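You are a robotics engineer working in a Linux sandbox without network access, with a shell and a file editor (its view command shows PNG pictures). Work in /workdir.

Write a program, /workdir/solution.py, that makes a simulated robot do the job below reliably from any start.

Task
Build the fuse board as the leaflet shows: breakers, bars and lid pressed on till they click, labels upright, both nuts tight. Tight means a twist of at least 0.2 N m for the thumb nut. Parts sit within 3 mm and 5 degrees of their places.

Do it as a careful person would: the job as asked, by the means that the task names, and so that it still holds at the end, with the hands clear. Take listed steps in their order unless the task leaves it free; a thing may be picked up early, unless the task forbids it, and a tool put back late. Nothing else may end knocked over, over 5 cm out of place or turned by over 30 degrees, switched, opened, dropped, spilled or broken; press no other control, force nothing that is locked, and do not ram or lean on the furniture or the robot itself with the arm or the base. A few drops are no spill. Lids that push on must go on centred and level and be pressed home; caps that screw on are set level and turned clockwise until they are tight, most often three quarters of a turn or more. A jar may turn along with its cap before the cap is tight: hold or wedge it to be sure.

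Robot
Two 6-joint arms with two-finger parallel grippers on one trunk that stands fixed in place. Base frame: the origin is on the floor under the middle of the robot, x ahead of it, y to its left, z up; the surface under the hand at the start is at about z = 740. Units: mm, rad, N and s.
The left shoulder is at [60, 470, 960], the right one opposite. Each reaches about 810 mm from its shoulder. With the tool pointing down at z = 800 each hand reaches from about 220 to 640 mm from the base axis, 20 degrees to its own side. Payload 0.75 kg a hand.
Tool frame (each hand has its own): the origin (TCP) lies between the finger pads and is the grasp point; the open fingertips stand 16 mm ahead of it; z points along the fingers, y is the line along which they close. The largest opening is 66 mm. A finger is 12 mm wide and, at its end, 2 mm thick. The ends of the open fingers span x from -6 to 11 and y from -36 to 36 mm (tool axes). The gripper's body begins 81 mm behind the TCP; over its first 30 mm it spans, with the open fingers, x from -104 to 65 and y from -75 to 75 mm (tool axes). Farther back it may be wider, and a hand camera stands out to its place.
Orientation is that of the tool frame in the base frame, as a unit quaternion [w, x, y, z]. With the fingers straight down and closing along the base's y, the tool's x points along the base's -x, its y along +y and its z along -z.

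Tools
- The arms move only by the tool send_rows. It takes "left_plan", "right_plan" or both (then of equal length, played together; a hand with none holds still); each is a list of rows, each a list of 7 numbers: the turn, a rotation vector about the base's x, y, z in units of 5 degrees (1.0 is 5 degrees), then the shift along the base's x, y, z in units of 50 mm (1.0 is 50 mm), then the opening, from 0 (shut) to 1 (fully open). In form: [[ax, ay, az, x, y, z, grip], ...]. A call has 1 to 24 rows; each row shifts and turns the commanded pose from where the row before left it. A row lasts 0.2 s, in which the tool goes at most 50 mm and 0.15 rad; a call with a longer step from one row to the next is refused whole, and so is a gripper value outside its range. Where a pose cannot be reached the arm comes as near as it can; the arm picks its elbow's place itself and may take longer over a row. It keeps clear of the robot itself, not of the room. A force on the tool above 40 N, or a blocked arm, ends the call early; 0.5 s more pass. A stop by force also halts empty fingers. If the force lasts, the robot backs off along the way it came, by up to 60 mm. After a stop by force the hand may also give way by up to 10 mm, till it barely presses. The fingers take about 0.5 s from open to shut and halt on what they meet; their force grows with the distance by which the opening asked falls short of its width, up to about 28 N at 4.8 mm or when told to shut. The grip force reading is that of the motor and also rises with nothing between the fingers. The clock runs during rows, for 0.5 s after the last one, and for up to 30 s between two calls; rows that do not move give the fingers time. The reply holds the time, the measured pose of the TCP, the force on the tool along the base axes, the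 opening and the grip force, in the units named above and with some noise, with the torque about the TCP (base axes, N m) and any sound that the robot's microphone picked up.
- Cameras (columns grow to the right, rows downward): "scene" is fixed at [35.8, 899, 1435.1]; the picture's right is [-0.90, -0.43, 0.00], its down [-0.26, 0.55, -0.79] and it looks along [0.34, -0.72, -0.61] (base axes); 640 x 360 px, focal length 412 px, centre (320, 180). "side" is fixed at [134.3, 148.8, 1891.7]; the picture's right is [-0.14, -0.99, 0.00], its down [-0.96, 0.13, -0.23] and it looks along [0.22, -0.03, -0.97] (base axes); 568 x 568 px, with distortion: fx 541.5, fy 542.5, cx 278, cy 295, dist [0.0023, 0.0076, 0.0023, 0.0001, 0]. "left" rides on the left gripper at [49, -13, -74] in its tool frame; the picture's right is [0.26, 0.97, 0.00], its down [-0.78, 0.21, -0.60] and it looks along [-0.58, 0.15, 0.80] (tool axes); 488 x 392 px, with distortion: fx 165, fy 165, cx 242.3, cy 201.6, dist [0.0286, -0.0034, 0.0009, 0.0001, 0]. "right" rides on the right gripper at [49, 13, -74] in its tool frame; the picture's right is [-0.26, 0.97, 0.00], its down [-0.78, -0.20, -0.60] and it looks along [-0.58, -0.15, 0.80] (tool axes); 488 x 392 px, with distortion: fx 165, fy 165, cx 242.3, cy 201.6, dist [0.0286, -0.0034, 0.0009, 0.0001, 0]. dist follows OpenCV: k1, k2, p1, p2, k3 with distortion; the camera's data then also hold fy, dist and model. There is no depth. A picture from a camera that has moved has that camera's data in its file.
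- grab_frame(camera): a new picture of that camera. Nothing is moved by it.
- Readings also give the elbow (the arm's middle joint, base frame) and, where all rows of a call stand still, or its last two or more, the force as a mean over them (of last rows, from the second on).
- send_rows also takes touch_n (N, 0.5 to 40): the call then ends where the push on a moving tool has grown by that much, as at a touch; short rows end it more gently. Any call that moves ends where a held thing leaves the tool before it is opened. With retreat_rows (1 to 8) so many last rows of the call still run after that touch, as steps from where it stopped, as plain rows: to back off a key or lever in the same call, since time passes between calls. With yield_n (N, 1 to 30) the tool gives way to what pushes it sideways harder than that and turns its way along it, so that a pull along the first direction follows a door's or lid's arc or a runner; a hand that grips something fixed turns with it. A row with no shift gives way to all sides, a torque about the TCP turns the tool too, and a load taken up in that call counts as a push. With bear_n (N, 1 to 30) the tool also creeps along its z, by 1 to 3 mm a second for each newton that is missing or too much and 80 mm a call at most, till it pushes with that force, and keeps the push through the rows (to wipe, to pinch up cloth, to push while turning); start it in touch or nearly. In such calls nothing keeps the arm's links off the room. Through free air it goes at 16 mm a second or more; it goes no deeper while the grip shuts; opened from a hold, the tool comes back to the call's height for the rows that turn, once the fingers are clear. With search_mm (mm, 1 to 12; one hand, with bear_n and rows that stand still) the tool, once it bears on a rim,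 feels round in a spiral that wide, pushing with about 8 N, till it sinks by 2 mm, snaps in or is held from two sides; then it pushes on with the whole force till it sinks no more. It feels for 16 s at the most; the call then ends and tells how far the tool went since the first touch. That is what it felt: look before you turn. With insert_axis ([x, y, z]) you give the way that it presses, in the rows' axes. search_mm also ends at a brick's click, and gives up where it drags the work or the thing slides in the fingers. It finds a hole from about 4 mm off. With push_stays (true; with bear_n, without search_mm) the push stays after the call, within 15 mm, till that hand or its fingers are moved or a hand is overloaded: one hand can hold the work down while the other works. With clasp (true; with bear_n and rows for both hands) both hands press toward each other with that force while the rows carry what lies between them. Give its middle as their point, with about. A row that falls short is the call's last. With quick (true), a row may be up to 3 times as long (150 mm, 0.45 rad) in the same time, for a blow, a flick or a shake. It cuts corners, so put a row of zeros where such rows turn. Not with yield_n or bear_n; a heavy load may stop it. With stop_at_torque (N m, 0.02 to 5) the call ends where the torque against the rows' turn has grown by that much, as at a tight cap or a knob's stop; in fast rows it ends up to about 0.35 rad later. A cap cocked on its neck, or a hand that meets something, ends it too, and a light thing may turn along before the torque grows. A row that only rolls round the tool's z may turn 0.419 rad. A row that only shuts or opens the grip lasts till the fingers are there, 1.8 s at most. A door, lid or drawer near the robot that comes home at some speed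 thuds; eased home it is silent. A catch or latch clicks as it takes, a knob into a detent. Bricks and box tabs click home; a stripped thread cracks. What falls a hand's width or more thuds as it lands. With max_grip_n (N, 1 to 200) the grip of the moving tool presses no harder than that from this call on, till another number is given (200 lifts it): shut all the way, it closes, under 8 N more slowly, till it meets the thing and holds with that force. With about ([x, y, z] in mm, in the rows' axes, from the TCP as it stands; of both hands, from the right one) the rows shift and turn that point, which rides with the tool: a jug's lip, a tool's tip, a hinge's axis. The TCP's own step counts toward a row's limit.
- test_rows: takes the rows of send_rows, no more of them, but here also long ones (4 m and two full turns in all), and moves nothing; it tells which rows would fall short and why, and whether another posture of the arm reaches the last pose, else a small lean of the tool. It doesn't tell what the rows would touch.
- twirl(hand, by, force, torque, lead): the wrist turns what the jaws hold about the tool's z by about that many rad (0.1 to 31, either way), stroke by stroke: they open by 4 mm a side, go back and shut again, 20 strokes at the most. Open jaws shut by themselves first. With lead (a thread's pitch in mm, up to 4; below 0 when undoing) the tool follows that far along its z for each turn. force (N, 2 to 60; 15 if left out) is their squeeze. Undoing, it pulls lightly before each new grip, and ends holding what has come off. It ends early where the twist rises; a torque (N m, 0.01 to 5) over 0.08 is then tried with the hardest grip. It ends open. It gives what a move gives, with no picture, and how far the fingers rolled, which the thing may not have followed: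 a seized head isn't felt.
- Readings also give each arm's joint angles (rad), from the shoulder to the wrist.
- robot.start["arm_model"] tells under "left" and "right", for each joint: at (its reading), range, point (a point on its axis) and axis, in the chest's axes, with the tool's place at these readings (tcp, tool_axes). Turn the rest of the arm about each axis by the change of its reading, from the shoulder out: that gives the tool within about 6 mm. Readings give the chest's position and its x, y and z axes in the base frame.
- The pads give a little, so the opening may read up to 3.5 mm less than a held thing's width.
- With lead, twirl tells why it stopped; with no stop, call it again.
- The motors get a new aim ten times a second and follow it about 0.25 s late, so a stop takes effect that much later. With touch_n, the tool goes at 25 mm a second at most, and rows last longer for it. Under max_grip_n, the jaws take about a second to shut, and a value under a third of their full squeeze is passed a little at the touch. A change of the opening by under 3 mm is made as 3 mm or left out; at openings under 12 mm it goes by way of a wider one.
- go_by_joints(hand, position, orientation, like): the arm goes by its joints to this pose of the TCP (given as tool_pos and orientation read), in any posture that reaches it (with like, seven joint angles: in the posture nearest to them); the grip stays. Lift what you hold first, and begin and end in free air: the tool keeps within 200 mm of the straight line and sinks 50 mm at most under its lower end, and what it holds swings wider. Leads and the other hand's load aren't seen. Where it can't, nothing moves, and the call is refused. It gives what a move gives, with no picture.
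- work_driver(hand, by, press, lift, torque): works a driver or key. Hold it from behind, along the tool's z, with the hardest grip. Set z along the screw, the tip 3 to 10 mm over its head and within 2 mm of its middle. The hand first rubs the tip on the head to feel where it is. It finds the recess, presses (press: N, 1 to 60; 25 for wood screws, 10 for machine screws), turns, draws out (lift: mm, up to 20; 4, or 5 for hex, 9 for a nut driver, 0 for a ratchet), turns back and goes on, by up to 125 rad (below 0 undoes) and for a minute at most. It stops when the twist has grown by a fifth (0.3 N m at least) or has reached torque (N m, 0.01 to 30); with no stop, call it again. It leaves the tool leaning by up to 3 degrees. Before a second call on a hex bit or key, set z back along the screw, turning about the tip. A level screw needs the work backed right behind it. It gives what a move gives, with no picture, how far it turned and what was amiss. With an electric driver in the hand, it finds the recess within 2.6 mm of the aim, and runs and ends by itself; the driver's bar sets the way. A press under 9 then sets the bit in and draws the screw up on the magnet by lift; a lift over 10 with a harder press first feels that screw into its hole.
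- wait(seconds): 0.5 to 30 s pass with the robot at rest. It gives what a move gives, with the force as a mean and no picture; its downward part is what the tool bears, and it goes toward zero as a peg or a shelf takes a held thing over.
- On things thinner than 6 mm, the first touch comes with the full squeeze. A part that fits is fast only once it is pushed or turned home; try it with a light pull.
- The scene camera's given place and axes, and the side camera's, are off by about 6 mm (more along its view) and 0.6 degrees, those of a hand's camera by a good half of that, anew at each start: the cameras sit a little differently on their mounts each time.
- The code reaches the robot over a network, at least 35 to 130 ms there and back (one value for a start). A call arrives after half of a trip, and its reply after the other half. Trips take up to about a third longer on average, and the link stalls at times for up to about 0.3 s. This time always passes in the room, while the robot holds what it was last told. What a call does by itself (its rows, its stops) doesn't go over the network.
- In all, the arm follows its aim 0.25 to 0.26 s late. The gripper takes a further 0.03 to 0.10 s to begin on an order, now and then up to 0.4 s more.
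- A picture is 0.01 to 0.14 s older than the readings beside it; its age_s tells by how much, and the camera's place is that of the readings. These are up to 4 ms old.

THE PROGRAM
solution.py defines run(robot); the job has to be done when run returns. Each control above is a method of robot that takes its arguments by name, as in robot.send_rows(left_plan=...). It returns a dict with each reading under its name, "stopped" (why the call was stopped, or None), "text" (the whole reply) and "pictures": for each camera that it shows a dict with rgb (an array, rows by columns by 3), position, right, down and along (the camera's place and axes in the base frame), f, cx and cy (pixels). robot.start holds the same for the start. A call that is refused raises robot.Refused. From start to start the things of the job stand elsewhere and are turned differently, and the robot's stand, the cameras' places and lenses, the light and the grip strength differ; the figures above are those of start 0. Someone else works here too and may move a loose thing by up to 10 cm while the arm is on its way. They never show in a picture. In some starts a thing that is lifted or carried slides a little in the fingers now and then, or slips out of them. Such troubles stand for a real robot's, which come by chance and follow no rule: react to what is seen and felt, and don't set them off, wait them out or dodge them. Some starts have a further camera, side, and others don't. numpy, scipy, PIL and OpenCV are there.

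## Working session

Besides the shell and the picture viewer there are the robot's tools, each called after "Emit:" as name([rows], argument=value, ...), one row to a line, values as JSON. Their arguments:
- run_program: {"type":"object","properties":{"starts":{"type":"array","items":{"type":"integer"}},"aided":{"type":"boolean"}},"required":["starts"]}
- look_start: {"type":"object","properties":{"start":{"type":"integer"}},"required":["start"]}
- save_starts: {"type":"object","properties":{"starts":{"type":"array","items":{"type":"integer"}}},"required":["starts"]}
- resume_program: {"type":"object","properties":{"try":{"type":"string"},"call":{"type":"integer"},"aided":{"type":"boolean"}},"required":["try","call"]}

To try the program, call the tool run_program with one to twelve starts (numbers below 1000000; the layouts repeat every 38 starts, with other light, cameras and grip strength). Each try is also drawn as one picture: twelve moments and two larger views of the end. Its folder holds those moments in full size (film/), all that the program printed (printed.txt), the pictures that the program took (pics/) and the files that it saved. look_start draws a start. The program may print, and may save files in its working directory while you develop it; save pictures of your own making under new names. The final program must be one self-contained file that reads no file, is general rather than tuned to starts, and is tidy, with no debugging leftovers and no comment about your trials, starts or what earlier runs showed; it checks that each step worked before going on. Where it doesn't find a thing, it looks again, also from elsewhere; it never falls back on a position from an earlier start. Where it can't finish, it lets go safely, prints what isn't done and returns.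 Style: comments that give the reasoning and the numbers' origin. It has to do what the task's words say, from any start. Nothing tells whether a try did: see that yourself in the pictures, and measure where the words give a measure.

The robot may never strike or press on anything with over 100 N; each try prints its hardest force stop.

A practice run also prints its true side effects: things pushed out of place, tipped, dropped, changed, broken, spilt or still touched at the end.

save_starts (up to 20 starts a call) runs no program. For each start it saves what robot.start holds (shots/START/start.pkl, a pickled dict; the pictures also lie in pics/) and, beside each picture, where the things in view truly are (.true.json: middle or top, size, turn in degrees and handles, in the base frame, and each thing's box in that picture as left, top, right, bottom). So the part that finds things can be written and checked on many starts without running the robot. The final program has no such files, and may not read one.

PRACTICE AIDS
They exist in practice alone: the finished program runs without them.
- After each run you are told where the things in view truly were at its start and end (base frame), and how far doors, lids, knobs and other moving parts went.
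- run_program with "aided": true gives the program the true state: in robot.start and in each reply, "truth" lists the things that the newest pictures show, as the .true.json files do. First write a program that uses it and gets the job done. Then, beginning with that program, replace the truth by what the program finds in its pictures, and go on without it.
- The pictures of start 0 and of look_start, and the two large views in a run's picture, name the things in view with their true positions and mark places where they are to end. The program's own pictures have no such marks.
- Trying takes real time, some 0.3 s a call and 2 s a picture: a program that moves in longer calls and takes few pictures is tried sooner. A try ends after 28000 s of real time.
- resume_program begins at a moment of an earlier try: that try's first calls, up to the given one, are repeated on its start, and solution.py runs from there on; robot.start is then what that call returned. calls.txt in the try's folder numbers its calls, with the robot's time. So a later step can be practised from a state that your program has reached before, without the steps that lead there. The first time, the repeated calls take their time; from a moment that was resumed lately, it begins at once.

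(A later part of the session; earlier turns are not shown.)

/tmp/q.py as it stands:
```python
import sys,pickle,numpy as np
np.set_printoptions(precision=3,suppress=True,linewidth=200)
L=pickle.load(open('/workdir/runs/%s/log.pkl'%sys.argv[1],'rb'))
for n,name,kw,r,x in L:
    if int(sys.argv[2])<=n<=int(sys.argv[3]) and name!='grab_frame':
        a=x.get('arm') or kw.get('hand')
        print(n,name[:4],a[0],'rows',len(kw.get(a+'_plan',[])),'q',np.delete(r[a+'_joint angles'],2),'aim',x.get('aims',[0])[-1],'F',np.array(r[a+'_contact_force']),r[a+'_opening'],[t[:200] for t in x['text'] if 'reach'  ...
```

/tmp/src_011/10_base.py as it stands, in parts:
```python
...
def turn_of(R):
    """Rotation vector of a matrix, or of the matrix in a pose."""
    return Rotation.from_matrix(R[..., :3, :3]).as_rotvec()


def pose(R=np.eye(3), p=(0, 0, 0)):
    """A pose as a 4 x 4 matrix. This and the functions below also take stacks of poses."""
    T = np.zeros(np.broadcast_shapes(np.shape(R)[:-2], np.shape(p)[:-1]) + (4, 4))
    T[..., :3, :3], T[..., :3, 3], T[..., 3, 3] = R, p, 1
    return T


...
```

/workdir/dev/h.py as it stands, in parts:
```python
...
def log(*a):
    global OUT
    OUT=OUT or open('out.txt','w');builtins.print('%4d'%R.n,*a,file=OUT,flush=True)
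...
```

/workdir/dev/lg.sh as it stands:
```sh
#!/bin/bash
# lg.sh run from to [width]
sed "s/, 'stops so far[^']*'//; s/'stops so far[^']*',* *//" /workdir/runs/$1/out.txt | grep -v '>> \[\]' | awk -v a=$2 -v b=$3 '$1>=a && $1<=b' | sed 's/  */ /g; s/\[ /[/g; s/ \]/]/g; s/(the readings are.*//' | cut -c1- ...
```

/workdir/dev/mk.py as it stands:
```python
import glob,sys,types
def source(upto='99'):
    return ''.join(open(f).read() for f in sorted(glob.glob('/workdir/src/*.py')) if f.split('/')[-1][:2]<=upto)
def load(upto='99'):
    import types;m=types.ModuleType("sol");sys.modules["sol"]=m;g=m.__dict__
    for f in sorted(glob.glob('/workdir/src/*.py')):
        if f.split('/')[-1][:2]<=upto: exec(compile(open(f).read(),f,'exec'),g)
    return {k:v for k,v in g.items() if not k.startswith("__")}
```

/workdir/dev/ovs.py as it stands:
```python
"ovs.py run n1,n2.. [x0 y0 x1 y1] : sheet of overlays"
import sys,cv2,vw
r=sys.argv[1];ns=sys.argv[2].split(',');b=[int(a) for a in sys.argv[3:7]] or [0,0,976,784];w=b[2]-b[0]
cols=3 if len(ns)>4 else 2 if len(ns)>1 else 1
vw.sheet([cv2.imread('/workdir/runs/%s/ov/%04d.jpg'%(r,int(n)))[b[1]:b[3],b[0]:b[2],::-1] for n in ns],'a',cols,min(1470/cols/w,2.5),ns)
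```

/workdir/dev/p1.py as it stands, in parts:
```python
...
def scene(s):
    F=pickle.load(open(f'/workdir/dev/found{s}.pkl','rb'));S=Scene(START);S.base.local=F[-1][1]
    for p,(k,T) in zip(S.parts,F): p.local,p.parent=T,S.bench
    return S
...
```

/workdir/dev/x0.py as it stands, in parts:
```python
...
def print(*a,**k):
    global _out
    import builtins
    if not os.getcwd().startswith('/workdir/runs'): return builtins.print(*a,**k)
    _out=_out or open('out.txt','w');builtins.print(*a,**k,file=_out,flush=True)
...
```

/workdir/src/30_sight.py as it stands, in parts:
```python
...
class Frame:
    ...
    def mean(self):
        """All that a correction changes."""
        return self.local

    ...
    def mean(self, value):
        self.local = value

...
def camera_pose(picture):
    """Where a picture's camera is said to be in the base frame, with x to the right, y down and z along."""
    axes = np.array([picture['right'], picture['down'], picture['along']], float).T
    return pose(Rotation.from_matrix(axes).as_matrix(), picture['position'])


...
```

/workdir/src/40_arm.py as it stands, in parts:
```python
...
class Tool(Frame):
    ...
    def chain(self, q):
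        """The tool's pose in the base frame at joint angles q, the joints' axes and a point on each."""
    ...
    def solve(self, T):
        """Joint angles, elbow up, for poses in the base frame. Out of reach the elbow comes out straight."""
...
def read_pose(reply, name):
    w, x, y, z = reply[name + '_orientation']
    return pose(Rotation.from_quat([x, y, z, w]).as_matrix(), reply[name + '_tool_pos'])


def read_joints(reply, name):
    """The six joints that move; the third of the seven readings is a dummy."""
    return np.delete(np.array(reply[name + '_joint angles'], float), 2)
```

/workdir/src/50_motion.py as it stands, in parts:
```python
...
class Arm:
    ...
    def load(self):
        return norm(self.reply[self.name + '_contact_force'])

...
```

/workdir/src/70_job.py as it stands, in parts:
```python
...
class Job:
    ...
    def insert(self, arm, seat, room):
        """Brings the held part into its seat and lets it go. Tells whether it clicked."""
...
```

```bash
cd /workdir; sed -i "s/x\['text'\] if/x.get('text',[]) if/; s/a=x.get('arm') or kw.get('hand')/a=x.get('arm') or kw.get('hand') or [k for k in kw if '_plan' in k][0][:-5]/" /tmp/q.py; cp /tmp/q.py dev/q.py; ./py dev/q.py 012_start1 221 223; dev/lg.sh 012_start0 118 220 170
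```

```text
221 send l rows 24 q [-0.023  1.164  0.747 -2.227  2.042 -0.55 ] aim 0 F [-18.8  -0.4   4. ] 65.9 ['heard: thud']
222 send l rows 17 q [-0.117  1.216  0.586 -2.852  2.192 -0.754] aim [-0.159  1.215  0.511 -3.126  2.264 -0.843] F [-22.6  -2.3   5.5] 65.9 ['left hand out of reach, approached as far as the arm can: row 7 (row 7: joint 2, 5 at its end (1 is at the shoulder); short by 15.0 mm and 0.105 rad)']
223 send l rows 2 q [-0.117  1.216  0.583 -2.854  2.196 -0.754] aim [-0.117  1.216  0.588 -2.853  2.191 -0.754] F [-22.5  -3.4   4.6] 0.0 []
 118 line err [0.3 1. 1.1] 
 121 line err [0.3 -0. 2.2] 
 121 pick grommet left cost 10 at [-170.3 103.9 11.2] tilt 0 w 13 pad [0. 0. 13.5] lean 15 > 15 to [-85.3 -70.5 7.] True
 123 look l fixed 0.71 hand [-1.7 0.5 0.7] grommet 47/67 moved [-0.6 1.2 0.1][-0.3 0.2 -0.4] 
 124 line err [0.4 -0.6 0.1] 
 125 line err [-0.9 1.7 0.1] 
 126 holds 11.9 27.0
 129 look l fixed 0.69 hand [1.2 -0.6 -0.1] grommet 41/50 moved [1.2 -0.3 -0.3][-0.4 -0.6 0.1] part [0.3 0.1 41.6][-0.2 -0.4 -0.1]
 129 hold [-0.4 0.1 0.1][0.4 0.3 0.1] 
 130 line err [-0.3 -1. -0.3] part [-0.3 -1. 31.7][-0.1 -0.6 -0.2]
 131 look l fixed 0.64 hand [0.2 0.6 -0.2] grommet 40/50 moved [0.2 0.7 -0.5][-0.3 -0.1 -0.1] part [-0.2 -0.3 31.2][-0.5 -0.7 -0.3]
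 131 hold [-0.2 0. 0.2][0.3 0.3 0.2] 
 132 line err [-0.8 -0.4 -0.5] part [-0.9 -0.3 27.5][-0.5 -0.8 -0.5]
 133 line err [0.8 0.4 5.7] part [0.6 0.4 18.7][-0.8 -0.8 -0.3]
 134 line err [2.6 1.6 -1.2] part [2.6 1.7 32.8][-0.8 -1.1 0.2]
 135 look l fixed 0.64 hand [-0.3 0.7 -0.] grommet 40/51 moved [-0.3 0.7 -0.1][-0.2 -0.1 -0.1] part [2.3 2.4 32.8][-1. -1.2 0.1]
 135 hold [-0. -0. 0.][0.1 0.2 0.1] 
 136 line err [-0.7 -0.7 -2.2] part [-0.9 -0.5 25.7][-0.8 -1. 0.1]
 137 line err [-0.5 -0.1 5.8] part [-0.6 -0.1 18.8][-0.9 -1.2 0.1]
 138 line err [0.1 0.8 -3.] part [-0.4 1.6 31.][-0.7 -0.9 0.3]
 139 look l fixed 0.63 hand [0. 0.7 -0.] grommet 41/51 moved [-0. 0.7 -0.][-0.2 0. -0.] part [-0.4 2.3 31.][-0.9 -0.9 0.2]
 139 hold [-0. 0. 0.][0.1 0.2 0.1] 
 140 line err [-0.2 1.1 -1.] part [-0.6 1.9 26.9][-0.6 -0.7 0.1]
 141 line err [-1. 0.1 1.] part [-1.3 0.7 27.][-0.5 -1. 0.1]
 142 line err [0.5 -0.7 5.7] part [0.1 -0.2 18.7][-1.1 -1.1 0.1]
 143 line err [-1.4 1.6 -0.6] part [-1.9 1.5 33.3][-0.8 -0.7 0.1]
 144 look l fixed 0.56 hand [0.5 0.6 -0.3] grommet 41/50 moved [0.5 0.6 -0.4][-0.1 0. 0.] part [-1.4 2.2 32.9][-0.9 -0.7 0.1]
 144 hold [-0.1 0. 0.1][0.1 0.1 0.] 
 145 line err [0.4 0.6 1.2] part [0.1 0.5 29.2][-0.9 -1.1 0.2]
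 146 line err [-1.1 0.9 -1.8] part [-1.6 0.8 11.2][-0.7 -0.8 -0.2]
 147 line err [-0.6 0. -0.3] part [-0.8 0.1 -1.3][-0.7 -0.7 -0.4]
 150 line err [0.5 0.1 -0.7] 
 150 inserted False
 151 look l fixed 0.66 hand [0.1 0.6 0.] grommet 35/50 moved [0. 0.7 0.][-0.7 -1.4 -1.] 
 151 lies_in True [-0.8 0.9 -1.3][-1.4 -2.1 -1.4]
 151 == neutral t 294 wall 426 wait 336 pics 35
 151 pick neutral left cost 9 at [-197.4 -70.4 16.9] tilt 1 w 56 pad [0. 0. 22.] lean 16 > 15 to [63.7 47.5 7.] True
 153 look l fixed 0.68 hand [-0.3 0.7 -0.2] neutral 62/153 moved [-0.1 0.3 0.][-0. 0. 0.3] 
 153 take neutral False [-197.5 -70. 16.9] 62/154 gain 638/538 [0. 0. 0.][0. 0. 0.]
 153 take neutral False [-197.7 -70.9 16.7] 39/154 gain 546/529 [0. 0. 0.][0. 0. 0.]
 153 take neutral False [-197.2 -61.9 16.7] 45/153 gain 277/524 [0. 0. 0.][0. 0. 0.]
 153 take neutral False [-197.4 -72.5 16.7] 50/153 gain 563/530 [0. 0. 0.][0. 0. 0.]
 153 take neutral False [-198. -71.1 16.7] 32/154 gain 490/530 [0. 0. 0.][0. 0. 0.]
 153 take neutral False [-196.4 -68.5 16.7] 25/153 gain 527/532 [0. 0. 0.][0. 0. 0.]
 153 !! neutral: the neutral is not where it was
 153 recover
 153 seek
 155 look l fixed 0.80 hand [-0.3 0.3 -0.2] 
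 158 look l fixed 0.73 hand [0.5 -0.2 -0.3] 
 160 look l fixed 0.73 hand [-0.1 1.1 -0.6] 
 160 take neutral False [-197.8 -70.2 16.7] 107/337 gain 774/1374 [0. 0. 0.][0. 0. 0.]
 160 take neutral False [-197.1 -69.3 16.7] 102/343 gain 766/1360 [0. 0. 0.][0. 0. 0.]
 160 take neutral True [-197.8 -69.8 16.8] 142/337 gain 929/1370 [0.2 0.3 0.1][0. -0.6 -4.1]
 160 pick neutral left cost 10 at [-197.8 -69.8 16.8] tilt 1 w 56 pad [-2.5 0. 22.] lean 14 > 15 to [63.8 47.5 6.9] True
 162 look l fixed 0.71 hand [-1.9 -0.6 0.5] neutral 67/152 moved [0.6 -0.1 -0.1][-0.1 0.2 0.3] 
 162 take neutral False [-197.2 -70. 16.7] 67/152 gain 647/529 [0. 0. 0.][0. 0. 0.]
 162 take neutral False [-197.7 -70. 16.7] 56/152 gain 617/534 [0. 0. 0.][0. 0. 0.]
 162 take neutral False [-197.5 -70.1 16.7] 61/152 gain 644/534 [0. 0. 0.][0. 0. 0.]
 162 take neutral False [-196.8 -74.7 16.7] 42/153 gain 459/536 [0. 0. 0.][0. 0. 0.]
 162 take neutral False [-197.7 -71. 16.7] 11/86 gain 299/568 [0. 0. 0.][0. 0. 0.]
 162 take neutral True [-197.3 -70. 16.6] 66/154 gain 653/540 [-0.1 0.5 -0.1][-0.1 0.1 -0.5]
 162 !! neutral: the neutral is not where it was
 162 recover
 162 pick neutral left cost 11 at [-197.3 -70. 16.6] tilt 0 w 56 pad [0. 0. 22.] lean 23 > 22 to [63.8 47.5 6.9] True
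 165 look l fixed 0.67 hand [0.2 0.2 -0.3] neutral 71/147 moved [-0.5 -0.4 0.][0.2 0. -0.5] 
 165 take neutral True [-197.8 -70.4 16.7] 71/146 gain 1692/1008 [0. -0. 0.][0.2 0. -0.1]
 166 line err [-0.8 0.3 -2.] 
 167 line err [-1.4 1.5 -2.2] 
 168 line err [1.1 -1.1 0.6] 
 169 holds 54.9 28.2
 172 look l fixed 0.63 hand [-2.2 1.4 -0.9] neutral 61/112 moved [-4.2 1.6 -1.8][0.6 -2.3 0.4] part [-4.2 2.6 29.][0.8 -2.1 0.4]
 172 hold [2.4 0. 0.1][-0.4 -2.6 -0.3] 
 173 line err [-1.2 -0.5 -0.1] part [-1.1 -0.5 17.8][-0. -0.3 0.3]
 174 look l fixed 0.60 hand [0.3 0.1 0.1] neutral 63/128 moved [0.4 0. 0.2][0.1 -1.2 0.4] part [-0.7 -0.5 17.9][0.1 -1.5 0.7]
 174 hold [0.1 -0. -0.1][-0.3 -1.1 -0.3] 
 175 line err [-0.2 0.9 -2.8] part [-0.2 0.9 11.][0.2 -0. 0.2]
 176 line err [1.7 0.1 1.8] part [1.8 0. 0.8][0.1 -0.4 0.1]
 177 press 12 F [18.7, -11.6, 12.1] z 37.4 part [1.4 0.3 -0.7][0.2 -0.9 0.2]
 178 >> ['heard: snap']
 178 press 20 F [14.1, -10.0, 14.2] z 36.5 part [0.3 0.5 -1.6][0.2 -0.9 0.3]
 181 line err [0.5 1. -1.6] 
 181 inserted True
 181 == earth t 362 wall 508 wait 407 pics 43
 181 pick earth right cost 26 at [-162.9 -347.8 7.] tilt 89 w 56 pad [0. 0. 22.] lean 8 > 8 to [-142.5 -234.4 6.7] False
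 184 look r fixed 0.64 hand [-1. 1. 0.4] earth 126/161 moved [-0.8 1.2 -0.1][-0.1 -0. 0.3] 
 185 line err [0.1 -1.7 0.2] 
 186 line err [-1. -1.2 0.] 
 187 holds 54.9 28.1
 187 put
 190 look r fixed 0.47 hand [-1.3 1.5 -0.2] earth 86/128 moved [-1.7 1.8 -1.2][-0.1 -0.4 -0.1] 
 190 hold [0.4 -0.1 1.1][-0.1 -0.6 0.2] 
 191 line err [1. -0.3 1.2] 
 194 line err [2.1 1.4 2.4] 
 194 pick earth left cost 16 at [-152.7 -222.4 6.7] tilt 90 w 56 pad [-2.5 0. 22.] lean 45 > 45 to [63.8 -48.3 6.9] True
 197 look l fixed 0.48 hand [1.5 -0.5 -0.2] earth 102/150 moved [0.2 -1. -0.1][0. 0.2 -0.6] 
 198 line err [0.5 0.1 0.4] 
 199 line err [0. 1.3 0.] 
 200 holds 54.9 27.9
 203 look l fixed 0.39 hand [0.1 -0.1 0.4] earth 62/122 moved [0.8 -0.2 -0.4][-0.2 -0.1 -0.3] part [0.1 0.8 30.8][-0.3 -0.2 -0.]
 203 hold [-0.1 0.1 1.][-0. 0.2 0.2] 
 204 line err [-1.3 0.4 -3.] part [-1.4 0.5 14.7][-0.1 0.2 0.3]
 205 look l fixed 0.37 hand [-0.3 0.9 0.1] earth 44/115 moved [-0.3 1. 1.][-0.1 -0.3 0.1] part [-1.7 1.5 15.8][-0.3 -0.1 0.3]
 205 hold [1.4 -0.5 -3.9][4.9 -10.8 2.2] WIDE part [-4.5 2.5 18.1][4.7 11.1 2.]
 207 line err [-4.2 -9.9 19.4] part [-4.1 -10.1 33.4][1.6 -0.9 -2.3]
 208 >> ['stopped in row 7 (left hand): the force on the tool passed its limit at 40 N 
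 208 !! earth: the left arm fell short: stopped in row 7 (left hand): the force on the tool passed its limit at 40 N 
 208 recover
 212 pick earth left cost 15 at [59.5 -59.9 54.7] tilt 2 w 56 pad [0. 0. 22.] lean 46 > 45 to [63.7 -48.2 6.9] True
 213 line err [5.5 -3.5 17.9] 
 217 >> ['left hand out of reach, approached as far as the arm can: row 21 (row 21: joint 2, 4, 5 at its end (1 is at the shoulder); short b']
 217 !! earth: the left arm fell short: out of reach
 217 recover
 218 seek
 218 !! No earth is to be seen.
 218 !! Not done: earth, main, trip, orange, blue, blue, green, green, blank, comb, sleeve, sleeve, cover, nut, nut, lid
 218 !! end t 449 wall 609 wait 498 pics 48
```

```bash
cd /workdir; ./py dev/q.py 012_start0 204 218
```

```text
204 send l rows 3 q [ 0.812  1.059  0.906 -0.784  0.812 -1.787] aim [ 0.812  1.047  0.89  -0.785  0.809 -1.794] F [-7.8  9.2  3.9] 54.9 []
206 send l rows 24 q [ 0.833  1.004  1.087 -1.197  0.66  -1.393] aim 0 F [-4.3 -2.3  7.8] 54.9 []
207 send l rows 4 q [ 0.836  0.997  1.107 -1.253  0.651 -1.347] aim [ 0.824  0.993  1.1   -1.27   0.646 -1.279] F [-10.9   3.8  14.8] 54.9 []
208 send l rows 8 q [ 0.838  0.997  1.105 -1.258  0.649 -1.353] aim [ 0.818  1.026  1.085 -1.276  0.643 -1.272] F [-2.3  3.5 -0.9] 54.9 []
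209 send l rows 2 q [ 0.838  0.997  1.105 -1.257  0.649 -1.353] aim [ 0.838  0.995  1.106 -1.257  0.649 -1.353] F [-2.6  2.8 -0.5] 54.9 []
210 send l rows 2 q [ 0.838  0.997  1.105 -1.255  0.649 -1.353] aim [ 0.838  0.995  1.106 -1.257  0.649 -1.353] F [-1.3  2.4 -0.6] 54.9 []
211 send l rows 2 q [ 0.838  0.997  1.103 -1.255  0.649 -1.353] aim [ 0.838  0.995  1.106 -1.257  0.649 -1.353] F [-2.3  2.7  2. ] 54.9 []
212 send l rows 2 q [ 0.838  0.997  1.103 -1.255  0.649 -1.353] aim [ 0.838  0.995  1.106 -1.257  0.649 -1.353] F [-2.3  1.8  0.6] 54.9 []
213 send l rows 5 q [ 0.836  0.873  1.08  -1.105  0.695 -1.538] aim [ 0.833  0.832  1.098 -1.113  0.689 -1.532] F [  8.2 -11.2  -5.4] 54.9 []
214 go_b l rows 0 q [ 0.836  0.871  1.098 -1.11   0.693 -1.531] aim 0 F [  9.6 -11.6  -3.3] 54.9 []
215 send l rows 24 q [ 0.752  0.754  0.846  0.061  1.11  -0.393] aim 0 F [-14.   13.3  -2.4] 65.9 []
216 send l rows 24 q [0.654 1.206 0.529 1.471 1.621 0.988] aim 0 F [-19.6  13.4   3.3] 65.9 []
217 send l rows 24 q [0.539 1.22  0.232 3.056 2.204 2.529] aim [0.531 1.215 0.175 3.166 2.233 2.636] F [-3.7  1.3  1.6] 65.9 ['left hand out of reach, approached as far as the arm can: row 21 (row 21: joint 2, 4, 5 at its end (1 is at the shoulder); short by 4.0 mm and 0.017 rad)']
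218 send l rows 2 q [0.539 1.223 0.211 3.06  2.203 2.531] aim [0.54  1.236 0.212 3.057 2.187 2.533] F [-2.   1.   1.6] 0.0 []
```

```bash
cd /workdir; dev/lg.sh 012_start19 17 152 150 | grep -v "take .* False"
```

```text
 20 seek
 23 look r fixed 0.61 hand [-0.5 -1. -0.1] 
 23 take grommet True [-243.3 32.7 8.4] 47/53 gain 888/390 [-1.3 -1. -0.9][-11.7 18.1 9.6]
 23 base [-579.6 -99.7 -745.9] grommet [-227, 117, 14] t1 | grommet [-169, 257, 11] t0 | grommet [-243, 33, 8] t19 | neutral [-224, -65, 4] t88 | eart
 23 == neutral t 68 wall 129 wait 58 pics 9
 23 pick neutral left cost 23 at [-223.6 -65. 4.] tilt 88 w 56 pad [-2.5 0. 22.] lean 5 > 8 to [-208.4 168.6 6.7] False
 26 look l fixed 0.60 hand [-1.5 0.7 -3.6] neutral 80/117 moved [0.6 1.8 1.][2.7 0.2 0.2] 
 27 line err [-0.9 2. -1.6] 
 28 line err [0.4 -1.7 1.6] 
 29 line err [-1.1 2.7 -3.4] 
 30 holds 54.7 32.7
 30 put
 32 look l fixed 0.58 hand [0.9 -1.1 0.] neutral 57/119 moved [0.9 -1. 0.4][1.5 -1.9 -0.4] 
 32 hold [0. 0.1 -0.5][-0.1 -2.5 0.] 
 33 line err [-0.8 1.7 4.4] 
 36 line err [1. -0.1 2.9] 
 36 pick neutral left cost 14 at [-195.8 180.5 6.7] tilt 90 w 56 pad [-2.5 0. 22.] lean 45 > 45 to [64. 48.4 7.] True
 39 look l fixed 0.32 hand [-0. 1.3 -0.1] neutral 99/154 moved [-1.2 -1.8 0.5][-0.1 -0.7 0.8] 
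 40 line err [1.2 0.7 1.3] 
 41 line err [-0.3 -0.3 2.3] 
 42 line err [0.4 -1. 0.6] 
 43 holds 54.7 32.8
 46 look l fixed 0.47 hand [1.7 -0.4 0.8] neutral 85/125 moved [0.5 -0.1 1.2][-0. 0.1 0.4] part [-1.6 1.2 31.7][0.2 0.5 0.3]
 46 hold [-0.6 -0.3 -1.1][0. -0.2 0.1] 
 47 line err [-0.7 -1.3 0.2] part [-0.6 -1.4 18.][0.1 0.7 -0.]
 48 look l fixed 0.49 hand [1.9 0.2 0.5] neutral 79/125 moved [1.7 0.5 1.6][0.5 -0.3 0.3] part [1.2 -1. 19.6][0.7 0.3 0.3]
 48 hold [0.5 -0.2 -0.9][0.3 0.2 0.1] 
 49 line err [-0.1 -1.7 2.4] part [0.1 -1.9 16.3][0.3 -0. 0.1]
 50 line err [-0.4 0.1 -1.] part [-0.4 0. 10.8][0.1 -0.1 0.1]
 51 line err [4.2 -1.3 11.6] part [4.4 -1.3 10.8][0.1 -1.2 -0.]
 52 line err [-1.1 0.5 -3.2] part [-2.1 1.1 16.6][0. 0.2 -0.2]
 53 look l fixed 0.49 hand [1.8 -0.5 0.1] neutral 68/123 moved [1.7 -0.3 0.5][0.6 0. 0.3] part [-0.4 0.8 17.1][0.6 0.2 0.2]
 53 hold [-0.8 -0.2 -2.][2.3 -13.6 0.8] WIDE part [-3.1 1.1 17.3][2.5 13.6 1.]
 55 line err [2.7 -11.3 29.7] part [2. -10.8 43.9][1.4 -2.3 -2.2]
 56 line err [3.2 -9.8 32.5] part [2.5 -9.3 44.7][0.5 -2.6 -1.8]
 57 >> ['stopped in row 11 (left hand): the force on the tool passed its limit at 40 N 
 57 !! neutral: the left arm fell short: stopped in row 11 (left hand): the force on the tool passed its limit at 40 N 
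 57 recover
 61 pick neutral left cost 11 at [67.6 38.2 66.7] tilt 3 w 56 pad [0. 0. 22.] lean 25 > 23 to [63.7 48.5 6.9] True
 62 line err [4. -2.5 12.3] 
 64 >> ['heard: thud']
 66 >> ['stopped in row 12 (left hand): the force on the tool passed its limit at 40 N 
 66 !! neutral: the left arm fell short: stopped in row 12 (left hand): the force on the tool passed its limit at 40 N 
 66 recover
 67 seek
 68 line err [1.8 -1.6 -8.7] 
 71 look l fixed 0.73 hand [0.3 1.4 0.2] 
 74 look l fixed 0.65 hand [2. 0.1 -0.2] 
 74 take neutral True [40.8 58.6 24.] 39/62 gain 548/492 [-1.6 -0.9 -0.6][-10. -2.1 -3.1]
 74 pick neutral left cost 24 at [40.8 58.6 24.] tilt 86 w 56 pad [-2.5 0. 22.] lean 20 > 8 to [-124. 153.3 6.7] False
 77 look l fixed 0.61 hand [-1. -3.7 0.] neutral 98/146 moved [3.4 1.8 -2.1][-1.6 1.9 1.7] 
 78 line err [1.3 0.7 -0.2] 
 79 line err [0.8 -0.9 2.5] 
 80 line err [1.3 -0.7 2.1] 
 81 holds 54.9 33.7
 81 put
 83 look l fixed 0.67 hand [1.2 -0.1 -0.7] neutral 100/133 moved [3.4 0.4 -1.7][-1.2 -1.2 1.] 
 83 hold [-2.4 -0. 0.7][1.5 -0.8 -1.] 
 84 line err [-0.7 1.2 4.5] 
 87 line err [0.6 0.3 1.2] 
 87 pick neutral left cost 13 at [-140.6 149.9 6.7] tilt 90 w 56 pad [-2.5 0. 22.] lean 45 > 45 to [63.8 48.4 6.8] True
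 90 look l fixed 0.64 hand [3.3 -1.1 2.] neutral 92/157 moved [1.8 0.4 0.][-0.2 0.5 -0.4] 
 91 line err [-1.5 -0.1 0.3] 
 92 line err [-0.3 0.9 0.5] 
 93 holds 54.7 33.1
 96 look l fixed 0.53 hand [-0.3 -0.4 -1.5] neutral 80/115 moved [1.7 -0.5 -0.1][-0.2 -3.8 0.2] part [-0.1 -0.1 30.1][-0.1 -3.4 0.3]
 96 hold [-2.1 -0.1 0.4][-0.2 -4. -0.3] 
 97 line err [0.4 1.1 1.5] part [0.4 1. 19.3][-0.1 -0. -0.1]
 98 look l fixed 0.52 hand [0.3 -0.2 -0.4] neutral 80/112 moved [0. -0.2 -0.7][0.1 2.3 0.3] part [0.4 0.8 18.6][-0.1 2.2 0.2]
 98 hold [0.2 -0. -0.][-0.3 2.3 -0.3] 
 99 line err [-0.5 1.3 -3.2] part [-0.6 1.4 10.6][0.2 0.4 0.1]
 100 line err [-0.3 -0.2 -0.3] part [-0.2 -0.3 11.4][0.1 0.5 0.2]
 101 line err [1.4 0.2 2.2] part [1.6 0.2 1.2][-0. 0.3 0.4]
 102 press 12 F [-0.8, 2.0, 10.2] z 33.1 part [1.2 0.4 -0.2][0.2 0.1 0.5]
 103 press 20 F [13.4, -11.0, 14.5] z 32.5 part [0.2 0.9 -0.8][0.2 -0. 0.8]
 104 >> ['heard: snap']
 104 press 27 F [12.3, -9.8, 16.8] z 32.1 part [-0.2 1. -1.2][0.2 0. 0.8]
 107 line err [-0.3 0.8 -3.9] 
 107 inserted True
 107 == earth t 242 wall 362 wait 277 pics 22
 107 pick earth right cost 27 at [-196.2 -317. 5.9] tilt 91 w 56 pad [-2.5 0. 22.] lean 29 > 30 to [-200.2 -137.3 6.7] False
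 110 look r fixed 0.56 hand [3. 2.2 -0.9] earth 101/116 moved [0.1 -0.8 -0.2][-0. 0.1 -0.] 
 111 line err [-0.9 -0.4 0.3] 
 112 line err [-0.2 -1. -0.4] 
 113 holds 54.7 32.7
 113 put
 116 look r fixed 0.45 hand [1.3 4.2 1.4] earth 56/121 moved [1.3 4.5 1.4][2.2 -0.6 0.] 
 116 hold [1.5 -0.2 -3.5][-0.3 17.8 -0.3] WIDE
 117 line err [1.3 1.6 6.4] 
 120 line err [-1.7 -0.1 -2.] 
 120 pick earth left cost 17 at [-196.6 -117.8 6.7] tilt 90 w 57 pad [-2.5 0. 22.] lean 45 > 46 to [63.7 -47.6 6.9] True
 123 look l fixed 0.58 hand [-2.1 0. -1.1] earth 105/155 moved [0.1 -0.9 -0.4][0.4 -0.1 0.4] 
 124 line err [-0.2 -0.4 0.2] 
 125 line err [-0.9 0.5 1.1] 
 126 holds 55.9 32.6
 129 look l fixed 0.38 hand [2.9 -0.4 2.] earth 89/126 moved [2.4 -0.6 2.5][-0.1 -0.1 0.4] part [0.1 -1.6 34.7][-0.3 0. 0.1]
 129 hold [-0.1 0.2 -0.7][0.3 -0.2 -0.1] 
 130 line err [0.4 0.5 -0.8] part [0.4 0.6 17.][-0.3 -0.2 0.1]
 131 look l fixed 0.35 hand [1.8 -0.1 0.8] earth 81/125 moved [1.8 -0.2 0.9][0.2 -0.1 0.2] part [2.3 0.4 17.9][-0.1 -0.3 0.2]
 131 hold [-0. 0.1 -0.1][0.2 -0. 0.] 
 132 line err [0.9 -0. 3.6] part [0.9 -0. 17.4][-0.5 -0.4 0.3]
 133 line err [2.1 -2. 11.] part [2.2 -2. 10.2][-0.7 -1.6 -0.4]
 134 line err [-2.2 0.6 -8.2] part [-3.1 1.8 11.5][0.7 0.5 -0.4]
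 135 look l fixed 0.37 hand [2.1 0.2 0.4] earth 61/114 moved [1.2 0.3 0.6][0.2 3.1 0.] part [-1.9 2.1 12.1][1. 3.6 -0.4]
 135 hold [-0.3 0. -0.7][0.3 -3.3 -0.2] 
 136 line err [-0. 0.4 -1.5] part [-1. 1.6 12.3][0.2 0.4 0.]
 137 line err [1. -4.5 16.] part [0.4 -3.6 15.2][0.4 -1. -1.3]
 138 line err [-0.2 -0.5 -5.] part [-1.4 1.4 14.8][0.1 -0.2 -0.1]
 139 look l fixed 0.58 hand [1.5 0.6 0.5] earth 60/125 moved [1.5 0.7 1.1][0.5 -0.7 0.3] part [0.1 2.2 15.9][0.7 -0.9 0.2]
 139 hold [-0.3 0. -2.8][4.2 -14.5 -0.3] WIDE part [-3.4 2.6 16.5][3.1 14.6 1.3]
 141 line err [2.7 -14.8 46.4] part [1.8 -13.2 60.8][-0.4 -3.4 -1.8]
 142 >> ['stopped in row 14 (left hand): the force on the tool passed its limit at 45 N 
 142 !! earth: the left arm fell short: stopped in row 14 (left hand): the force on the tool passed its limit at 45 N 
 142 recover
 146 pick earth left cost 19 at [65.7 -59.2 83.3] tilt 4 w 57 pad [0. 0. 22.] lean 49 > 45 to [63.7 -47.6 6.8] True
 147 line err [3.9 -0.7 12.2] 
 149 >> ['heard: thud']
 150 >> ['stopped in row 9 (left hand): the force on the tool passed its limit at 40 N 
 150 !! earth: the left arm fell short: stopped in row 9 (left hand): the force on the tool passed its limit at 40 N 
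 150 recover
 151 >> ['stopped in row 1 (left hand): the force on the tool passed its limit at 40 N 
 152 seek
 152 !! No earth is to be seen.
 152 !! Not done: earth, main, trip, orange, blue, blue, green, green, blank, comb, sleeve, sleeve, cover, nut, nut, lid
 152 !! end t 351 wall 528 wait 420 pics 29
```

```bash
cd /workdir; cat > /tmp/c1.py <<'E'
import sys,pickle;sys.path.insert(0,'/workdir/dev')
from h import *
import glob
for run in('012_start0','012_start3','012_start19','012_start1'):
    L=pickle.load(open(f'/workdir/runs/{run}/log.pkl','rb'));J=pickle.load(open(sorted(glob.glob(f'/workdir/runs/{run}/st/*'))[0],'rb'))
    last=None;D={'left':[],'right':[]}
    for n,name,kw,r,x in L:
        if name!='grab_frame': last=r
        else:
            k=kw['camera'];T=camera_pose(x['pic'])@inv(J.scene.hands[k].drawn_mount);D[k].append(gap(np.eye(4),inv(read_pose(last,k))@T))
    np.set_printoptions(precision=2)
    for k in D: d=np.array(D[k])*[1,1,1,1e3,1e3,1e3];print(run,k,len(d),d.mean(0),d.std(0))
print(last)
E
./py /tmp/c1.py
```

```text
012_start0 left 38 [-0.3  -0.32  0.17 -0.67 -0.58 -0.41] [0.49 0.45 0.22 1.03 1.32 0.76]
012_start0 right 10 [-0.49  0.09  0.08 -2.03 -0.08  0.51] [0.62 0.59 0.17 0.92 0.85 0.62]
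012_start3 left 28 [ 0.49  0.3   0.02 -1.27  1.95  0.24] [0.59 0.35 0.34 0.98 1.34 0.69]
012_start3 right 33 [ 0.49  0.41 -0.09 -2.42  0.3   0.04] [0.46 0.56 0.29 1.19 1.04 0.89]
012_start19 left 22 [ 0.88 -0.05  0.44  1.93  2.02  0.79] [0.73 0.32 0.4  1.2  1.44 0.91]
012_start19 right 7 [ 0.35  0.11  0.28  1.23 -0.67 -0.11] [0.38 0.35 0.12 0.89 0.67 0.67]
012_start1 left 24 [-0.46  0.38  0.24  2.65  1.67  0.59] [0.36 0.4  0.18 0.87 0.92 0.7 ]
012_start1 right 10 [ 0.03  0.59 -0.28  0.42  1.56  0.02] [0.29 0.65 0.25 0.94 1.56 0.62]
{'stopped': None, 't': 509.2, 'left_tool_pos': [566.9, 575.7, 1117.9], 'left_orientation': [-0.463, -0.143, 0.185, 0.855], 'left_contact_force': [-22.5, -3.4, 4.6], 'left_mean force': [-20.94, -2.94, 4.91], 'left_wrist_torque': [-0.08, 0.03, 0.0], 'left_opening': 0.0, 'left_grasp_force': 23.3, 'left_joint angles': [-0.117, 1.216, 0.0, 0.583, -2.854, 2.196, -0.754], 'left_elbow': [359.8, 505.1, 1007.9], 'right_tool_pos': [288.7, -452.4, 1031.1], 'right_orientation': [-0.012, 0.01, 1.0, 0.003], 'right_contact_force': [0.4, 0.2, 0.0], 'right_mean force': [0.04, 0.01, -0.14], 'right_wrist_torque': [-0.01, -0.01, 0.03], 'right_opening': 65.9, 'right_grasp_force': 0.1, 'right_joint angles': [0.07, -0.408, 0.0, 2.073, 0.009, 1.501, 0.087], 'right_elbow': [-4.0, -474.1, 1259.2], "left joints allow a turn about the tool's z of": [2.269, -3.665], 'chest position': [-0.0, 0.0, 960.0], 'chest axes': [[1.0, 0.0, 0.0], [0.0, 1.0, 0.0], [0.0, 0.0, 1.0]], 'stops so far': '5, the hardest at 45 N'}
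```

```bash
cd /workdir; cat > /tmp/c1.py <<'E'
import sys,pickle;sys.path.insert(0,'/workdir/dev')
from h import *
import glob
np.set_printoptions(precision=2)
for run in('012_start0','012_start3','012_start19','012_start1'):
    L=pickle.load(open(f'/workdir/runs/{run}/log.pkl','rb'));J=pickle.load(open(sorted(glob.glob(f'/workdir/runs/{run}/st/*'))[0],'rb'))
    for k in('left','right'):
        tool=J.scene.hands[k].tool;last=None;M=[];A=[];B=[]
        for n,name,kw,r,x in L:
            if name!='grab_frame': last=r;A.append(gap(np.eye(4),inv(tool.chain(read_joints(r,k))[0])@read_pose(r,k)))
            elif kw['camera']==k: M.append(inv(read_pose(last,k))@camera_pose(x['pic']));B.append(inv(tool.chain(read_joints(last,k))[0])@camera_pose(x['pic']))
        f=lambda M:np.array([np.r_[m[:3,3],turn_of(m)*1000] for m in M])
        A=np.array(A)*[1,1,1,1e3,1e3,1e3]
        print(run,k,'cam in pose',f(M).mean(0),f(M).std(0),'\n    cam in FK',f(B).mean(0),f(B).std(0),'\n    start',f([J.scene.hands[k].drawn_mount])[0],'pose in FK',A.mean(0),A.std(0))
for n,name,kw,r,x in L[30:42]:
    if name=='grab_frame': print(n,{k:v for k,v in x['pic'].items() if k in('position','age_s','along')},r)
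    else: print(n,r['left_tool_pos'],r['left_orientation'],r['left_joint angles'])
E
./py /tmp/c1.py
```

```text
012_start0 left cam in pose [  48.64  -12.64  -74.73 -543.14 -418.46 1264.09] [0.55 0.48 0.25 1.11 1.43 0.78] 
    cam in FK [  48.8   -12.59  -74.96 -544.11 -418.71 1263.62] [0.75 0.69 0.37 1.06 1.19 1.09] 
    start [  48.9   -12.25  -74.94 -542.12 -418.51 1264.44] pose in FK [ 0.12  0.04 -0.18 -0.11 -0.98 -0.84] [0.36 0.34 0.37 1.11 1.12 1.12]
012_start0 right cam in pose [  49.     13.07  -74.05 -447.83 -582.6  1758.94] [0.65 0.56 0.17 0.54 1.23 0.83] 
    cam in FK [  49.14   13.15  -74.22 -448.3  -582.72 1758.93] [0.99 0.72 0.28 1.32 1.27 0.81] 
    start [  49.49   13.11  -74.11 -446.46 -584.12 1757.73] pose in FK [ 0.23 -0.1   0.06 -0.61 -1.29  0.87] [0.22 0.2  0.23 1.01 1.21 1.16]
012_start3 left cam in pose [  48.9   -12.94  -74.5  -543.19 -417.79 1263.23] [0.52 0.3  0.31 1.23 1.34 0.65] 
    cam in FK [  48.97  -12.89  -74.62 -543.85 -418.41 1262.58] [0.42 0.33 0.49 1.49 1.03 0.8 ] 
    start [  48.55  -13.15  -74.45 -543.42 -420.11 1262.21] pose in FK [ 0.28  0.1   0.03  0.12 -0.66 -0.66] [0.38 0.29 0.4  0.97 1.19 1.13]
012_start3 right cam in pose [  48.48   13.14  -74.15 -448.77 -583.13 1757.88] [0.46 0.57 0.27 1.23 1.5  0.69] 
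    cam in FK [  48.62   13.05  -74.26 -449.23 -584.08 1758.6 ] [0.55 0.52 0.43 1.3  1.49 0.86] 
    start [  48.02   12.9   -74.02 -447.36 -585.4  1756.93] pose in FK [ 0.18 -0.09 -0.03 -0.19 -0.98  0.84] [0.38 0.34 0.32 1.2  1.17 1.11]
012_start19 left cam in pose [  48.61  -12.82  -74.43 -543.64 -418.23 1263.71] [0.65 0.3  0.36 1.64 1.1  1.02] 
    cam in FK [  48.64  -12.82  -74.63 -544.84 -419.12 1263.01] [0.66 0.37 0.41 1.37 1.54 0.9 ] 
    start [  47.87  -12.95  -74.75 -546.71 -418.49 1263.02] pose in FK [ 0.02  0.05 -0.15 -0.17 -1.03 -0.65] [0.41 0.34 0.37 1.23 1.06 1.07]
012_start19 right cam in pose [  48.47   13.44  -74.07 -449.21 -582.36 1758.39] [0.35 0.27 0.12 1.03 0.95 0.51] 
    cam in FK [  48.82   13.39  -74.2  -449.36 -582.9  1759.47] [0.28 0.21 0.29 0.9  0.95 0.81] 
    start [  48.07   13.25  -74.4  -449.44 -580.87 1759.02] pose in FK [ 0.3  -0.07  0.18  0.07 -1.09  0.29] [0.2  0.22 0.25 0.87 1.   1.19]
012_start1 left cam in pose [  48.94  -12.69  -74.69 -543.54 -419.31 1263.45] [0.4  0.44 0.19 1.02 0.87 0.76] 
    cam in FK [  48.91  -12.59  -74.92 -544.55 -419.49 1262.85] [0.48 0.54 0.41 1.28 1.14 1.02] 
    start [  49.52  -13.3   -74.81 -546.96 -418.89 1263.22] pose in FK [-0.    0.06 -0.16 -0.25 -0.87 -0.7 ] [0.42 0.32 0.39 1.21 1.23 1.2 ]
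012_start1 right cam in pose [  48.55   12.78  -74.28 -448.1  -582.1  1757.98] [0.3  0.71 0.3  1.86 0.99 0.67] 
    cam in FK [  48.68   13.    -74.56 -448.98 -583.04 1759.51] [0.55 1.04 0.38 2.43 0.86 0.99] 
    start [  48.64   12.16  -73.93 -449.81 -582.84 1757.91] pose in FK [ 0.36 -0.2   0.21  0.46 -0.82  1.91] [0.2  0.27 0.28 0.98 0.76 0.89]
31 [311.7, -125.1, 782.0] [-0.107, -0.654, 0.732, -0.159] [1.136, 1.038, 0.0, 0.85, 0.145, 0.887, 2.522]
32 [530.8, 226.6, 872.9] [-0.123, -0.555, 0.815, -0.111] [0.354, 0.674, 0.0, 1.22, 0.354, 1.227, 1.433]
33 {'position': array([530.8, 202.8, 959.9]), 'along': array([-0.  ,  0.31, -0.95]), 'age_s': 0.076} {'stopped': None, 'taken': ''}
34 [529.0, 227.5, 861.7] [-0.127, -0.554, 0.815, -0.11] [0.353, 0.686, 0.0, 1.239, 0.361, 1.206, 1.417]
35 {'position': array([529.5, 203.7, 948.8]), 'along': array([-0.01,  0.3 , -0.95]), 'age_s': 0.082} {'stopped': None, 'taken': ''}
36 [530.9, 226.9, 858.0] [-0.125, -0.555, 0.814, -0.113] [0.353, 0.693, 0.0, 1.239, 0.363, 1.192, 1.415]
37 [529.1, 227.5, 853.8] [-0.125, -0.556, 0.814, -0.112] [0.353, 0.695, 0.0, 1.253, 0.363, 1.182, 1.412]
38 [528.6, 227.1, 841.9] [-0.126, -0.556, 0.814, -0.111] [0.353, 0.712, 0.0, 1.264, 0.37, 1.157, 1.403]
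39 [528.9, 227.1, 800.2] [-0.127, -0.554, 0.815, -0.111] [0.353, 0.78, 0.0, 1.286, 0.387, 1.072, 1.36]
40 [528.6, 227.0, 801.3] [-0.127, -0.554, 0.815, -0.11] [0.353, 0.78, 0.0, 1.283, 0.384, 1.079, 1.361]
41 [529.0, 226.7, 801.1] [-0.127, -0.555, 0.815, -0.112] [0.353, 0.78, 0.0, 1.285, 0.386, 1.075, 1.361]
42 [529.4, 226.4, 840.5] [-0.126, -0.556, 0.814, -0.112] [0.353, 0.716, 0.0, 1.26, 0.372, 1.154, 1.401]
```

```bash
cd /workdir; cat > /tmp/c2.py <<'E'
import sys,pickle;sys.path.insert(0,'/workdir/dev')
from h import *
import glob
np.set_printoptions(precision=2)
MT={'left':pose(rot(np.array([-543.4,-418.4,1263.6])/1e3),(48.8,-12.8,-74.6)),'right':pose(rot(np.array([-448.5,-582.5,1758.3])/1e3),(48.6,13.1,-74.1))}
R=[];S=[]
for run in('012_start0','012_start3','012_start19','012_start1'):
    L=pickle.load(open(f'/workdir/runs/{run}/log.pkl','rb'));J=pickle.load(open(sorted(glob.glob(f'/workdir/runs/{run}/st/*'))[0],'rb'))
    for (n0,nm0,kw0,r0,x0),(n,name,kw,r,x) in zip(L,L[1:]):
        if 'aims' not in x0: continue
        k=x0['arm'];tool=J.scene.hands[k].tool;q0=tool.solve(read_pose(r0,k));way=x0['way']
        if name=='grab_frame' and kw['camera']==k:
            q=tool.solve(camera_pose(x['pic'])@inv(MT[k]));R.append(np.r_[(q-q0)*1e3,way,(q-read_joints(r0,k))*1e3,(q0-read_joints(r0,k))*1e3,x0['aims'][-1]-x0['aims'][max(-4,-len(x0['aims']))],q])
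        if x.get('arm')==k and np.abs(x['aims']-x0['aims'][-1]).max()<1e-6 and x0.get('by') in('pick',) : S.append((tool.solve(read_pose(r,k))-q0)*1e3)
R=np.array(R);S=np.array(S)
print(len(R),'cam-pose',R[:,:6].mean(0),R[:,:6].std(0),'corr way',[round(np.corrcoef(R[:,j],R[:,6+j])[0,1],2) for j in range(6)],'slope',[round(np.polyfit(R[:,6+j],R[:,j],1)[0],2) for j in range(6)])
print('cam-joint',R[:,12:18].std(0),'pose-joint',R[:,18:24].std(0),'corr step',[round(np.corrcoef(R[:,j],R[:,24+j])[0,1],2) for j in range(6)])
print('static',len(S),S.mean(0),S.std(0))
print(R[:14,:6]);print(np.corrcoef(R[:,:6].T))
E
./py /tmp/c2.py; ./py dev/ovs.py 012_start0 153,165,203,205 150 100 850 650
```

```text
171 cam-pose [-0.17 -0.27  0.16 -0.16 -0.44 -0.01] [1.08 2.55 4.7  1.91 2.56 2.37] corr way [np.float64(-0.07), np.float64(0.16), np.float64(0.03), np.float64(-0.18), np.float64(-0.14), np.float64(-0.22)] slope [np.float64(-0.08), np.float64(0.45), np.float64(0.13), np.float64(-0.35), np.float64(-0.4), np.float64(-0.52)]
cam-joint [1.12 2.43 4.23 1.9  2.11 2.18] pose-joint [0.69 1.1  1.63 1.34 1.65 1.5 ] corr step [np.float64(-0.02), np.float64(0.11), np.float64(0.04), np.float64(-0.15), np.float64(-0.03), np.float64(-0.15)]
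static 0 nan nan
[[ 0.88 -4.68  8.31 -1.6  -3.35  0.37]
 [ 0.89 -2.91  4.41  0.1  -0.98  0.55]
 [ 1.38 -2.81  4.37 -0.95 -1.22  1.73]
 [ 1.   -4.66  7.65 -0.55 -3.06  2.02]
 [-0.91 -1.05  2.7   0.56 -0.77 -2.36]
 [-0.33 -2.4   3.73  0.69 -2.31 -1.43]
 [ 0.06 -1.2   0.04 -0.83  1.62 -0.98]
 [-1.42 -0.25  0.49  1.19 -0.67 -3.39]
 [ 0.7  -5.65 10.07 -0.67 -3.62  0.53]
 [ 1.55 -3.11  6.07 -1.37 -2.09  2.48]
 [-0.79 -1.7   1.55  0.64  0.22 -1.32]
 [-0.63 -3.91  6.69  1.28 -4.11 -0.44]
 [-0.44 -3.79  6.77  0.9  -4.41 -1.24]
 [-0.04 -3.9   7.23  0.62 -4.82 -0.47]]
[[ 1.   -0.05  0.06 -0.06 -0.09  0.54]
 [-0.05  1.   -0.98 -0.17  0.87  0.17]
 [ 0.06 -0.98  1.    0.22 -0.91 -0.19]
 [-0.06 -0.17  0.22  1.   -0.27 -0.69]
 [-0.09  0.87 -0.91 -0.27  1.    0.16]
 [ 0.54  0.17 -0.19 -0.69  0.16  1.  ]]/tmp/c2.py:18: RuntimeWarning: Mean of empty slice.
  print('static',len(S),S.mean(0),S.std(0))
numpy/_core/_methods.py:144: RuntimeWarning: invalid value encountered in scalar divide
  ret = ret.dtype.type(ret / rcount)
numpy/_core/_methods.py:222: RuntimeWarning: Degrees of freedom <= 0 for slice
  ret = _var(a, axis=axis, dtype=dtype, out=out, ddof=ddof,
numpy/_core/_methods.py:180: RuntimeWarning: invalid value encountered in divide
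  arrmean = um.true_divide(arrmean, div, out=arrmean,
numpy/_core/_methods.py:214: RuntimeWarning: invalid value encountered in scalar divide
  ret = ret.dtype.type(ret / rcount)
```

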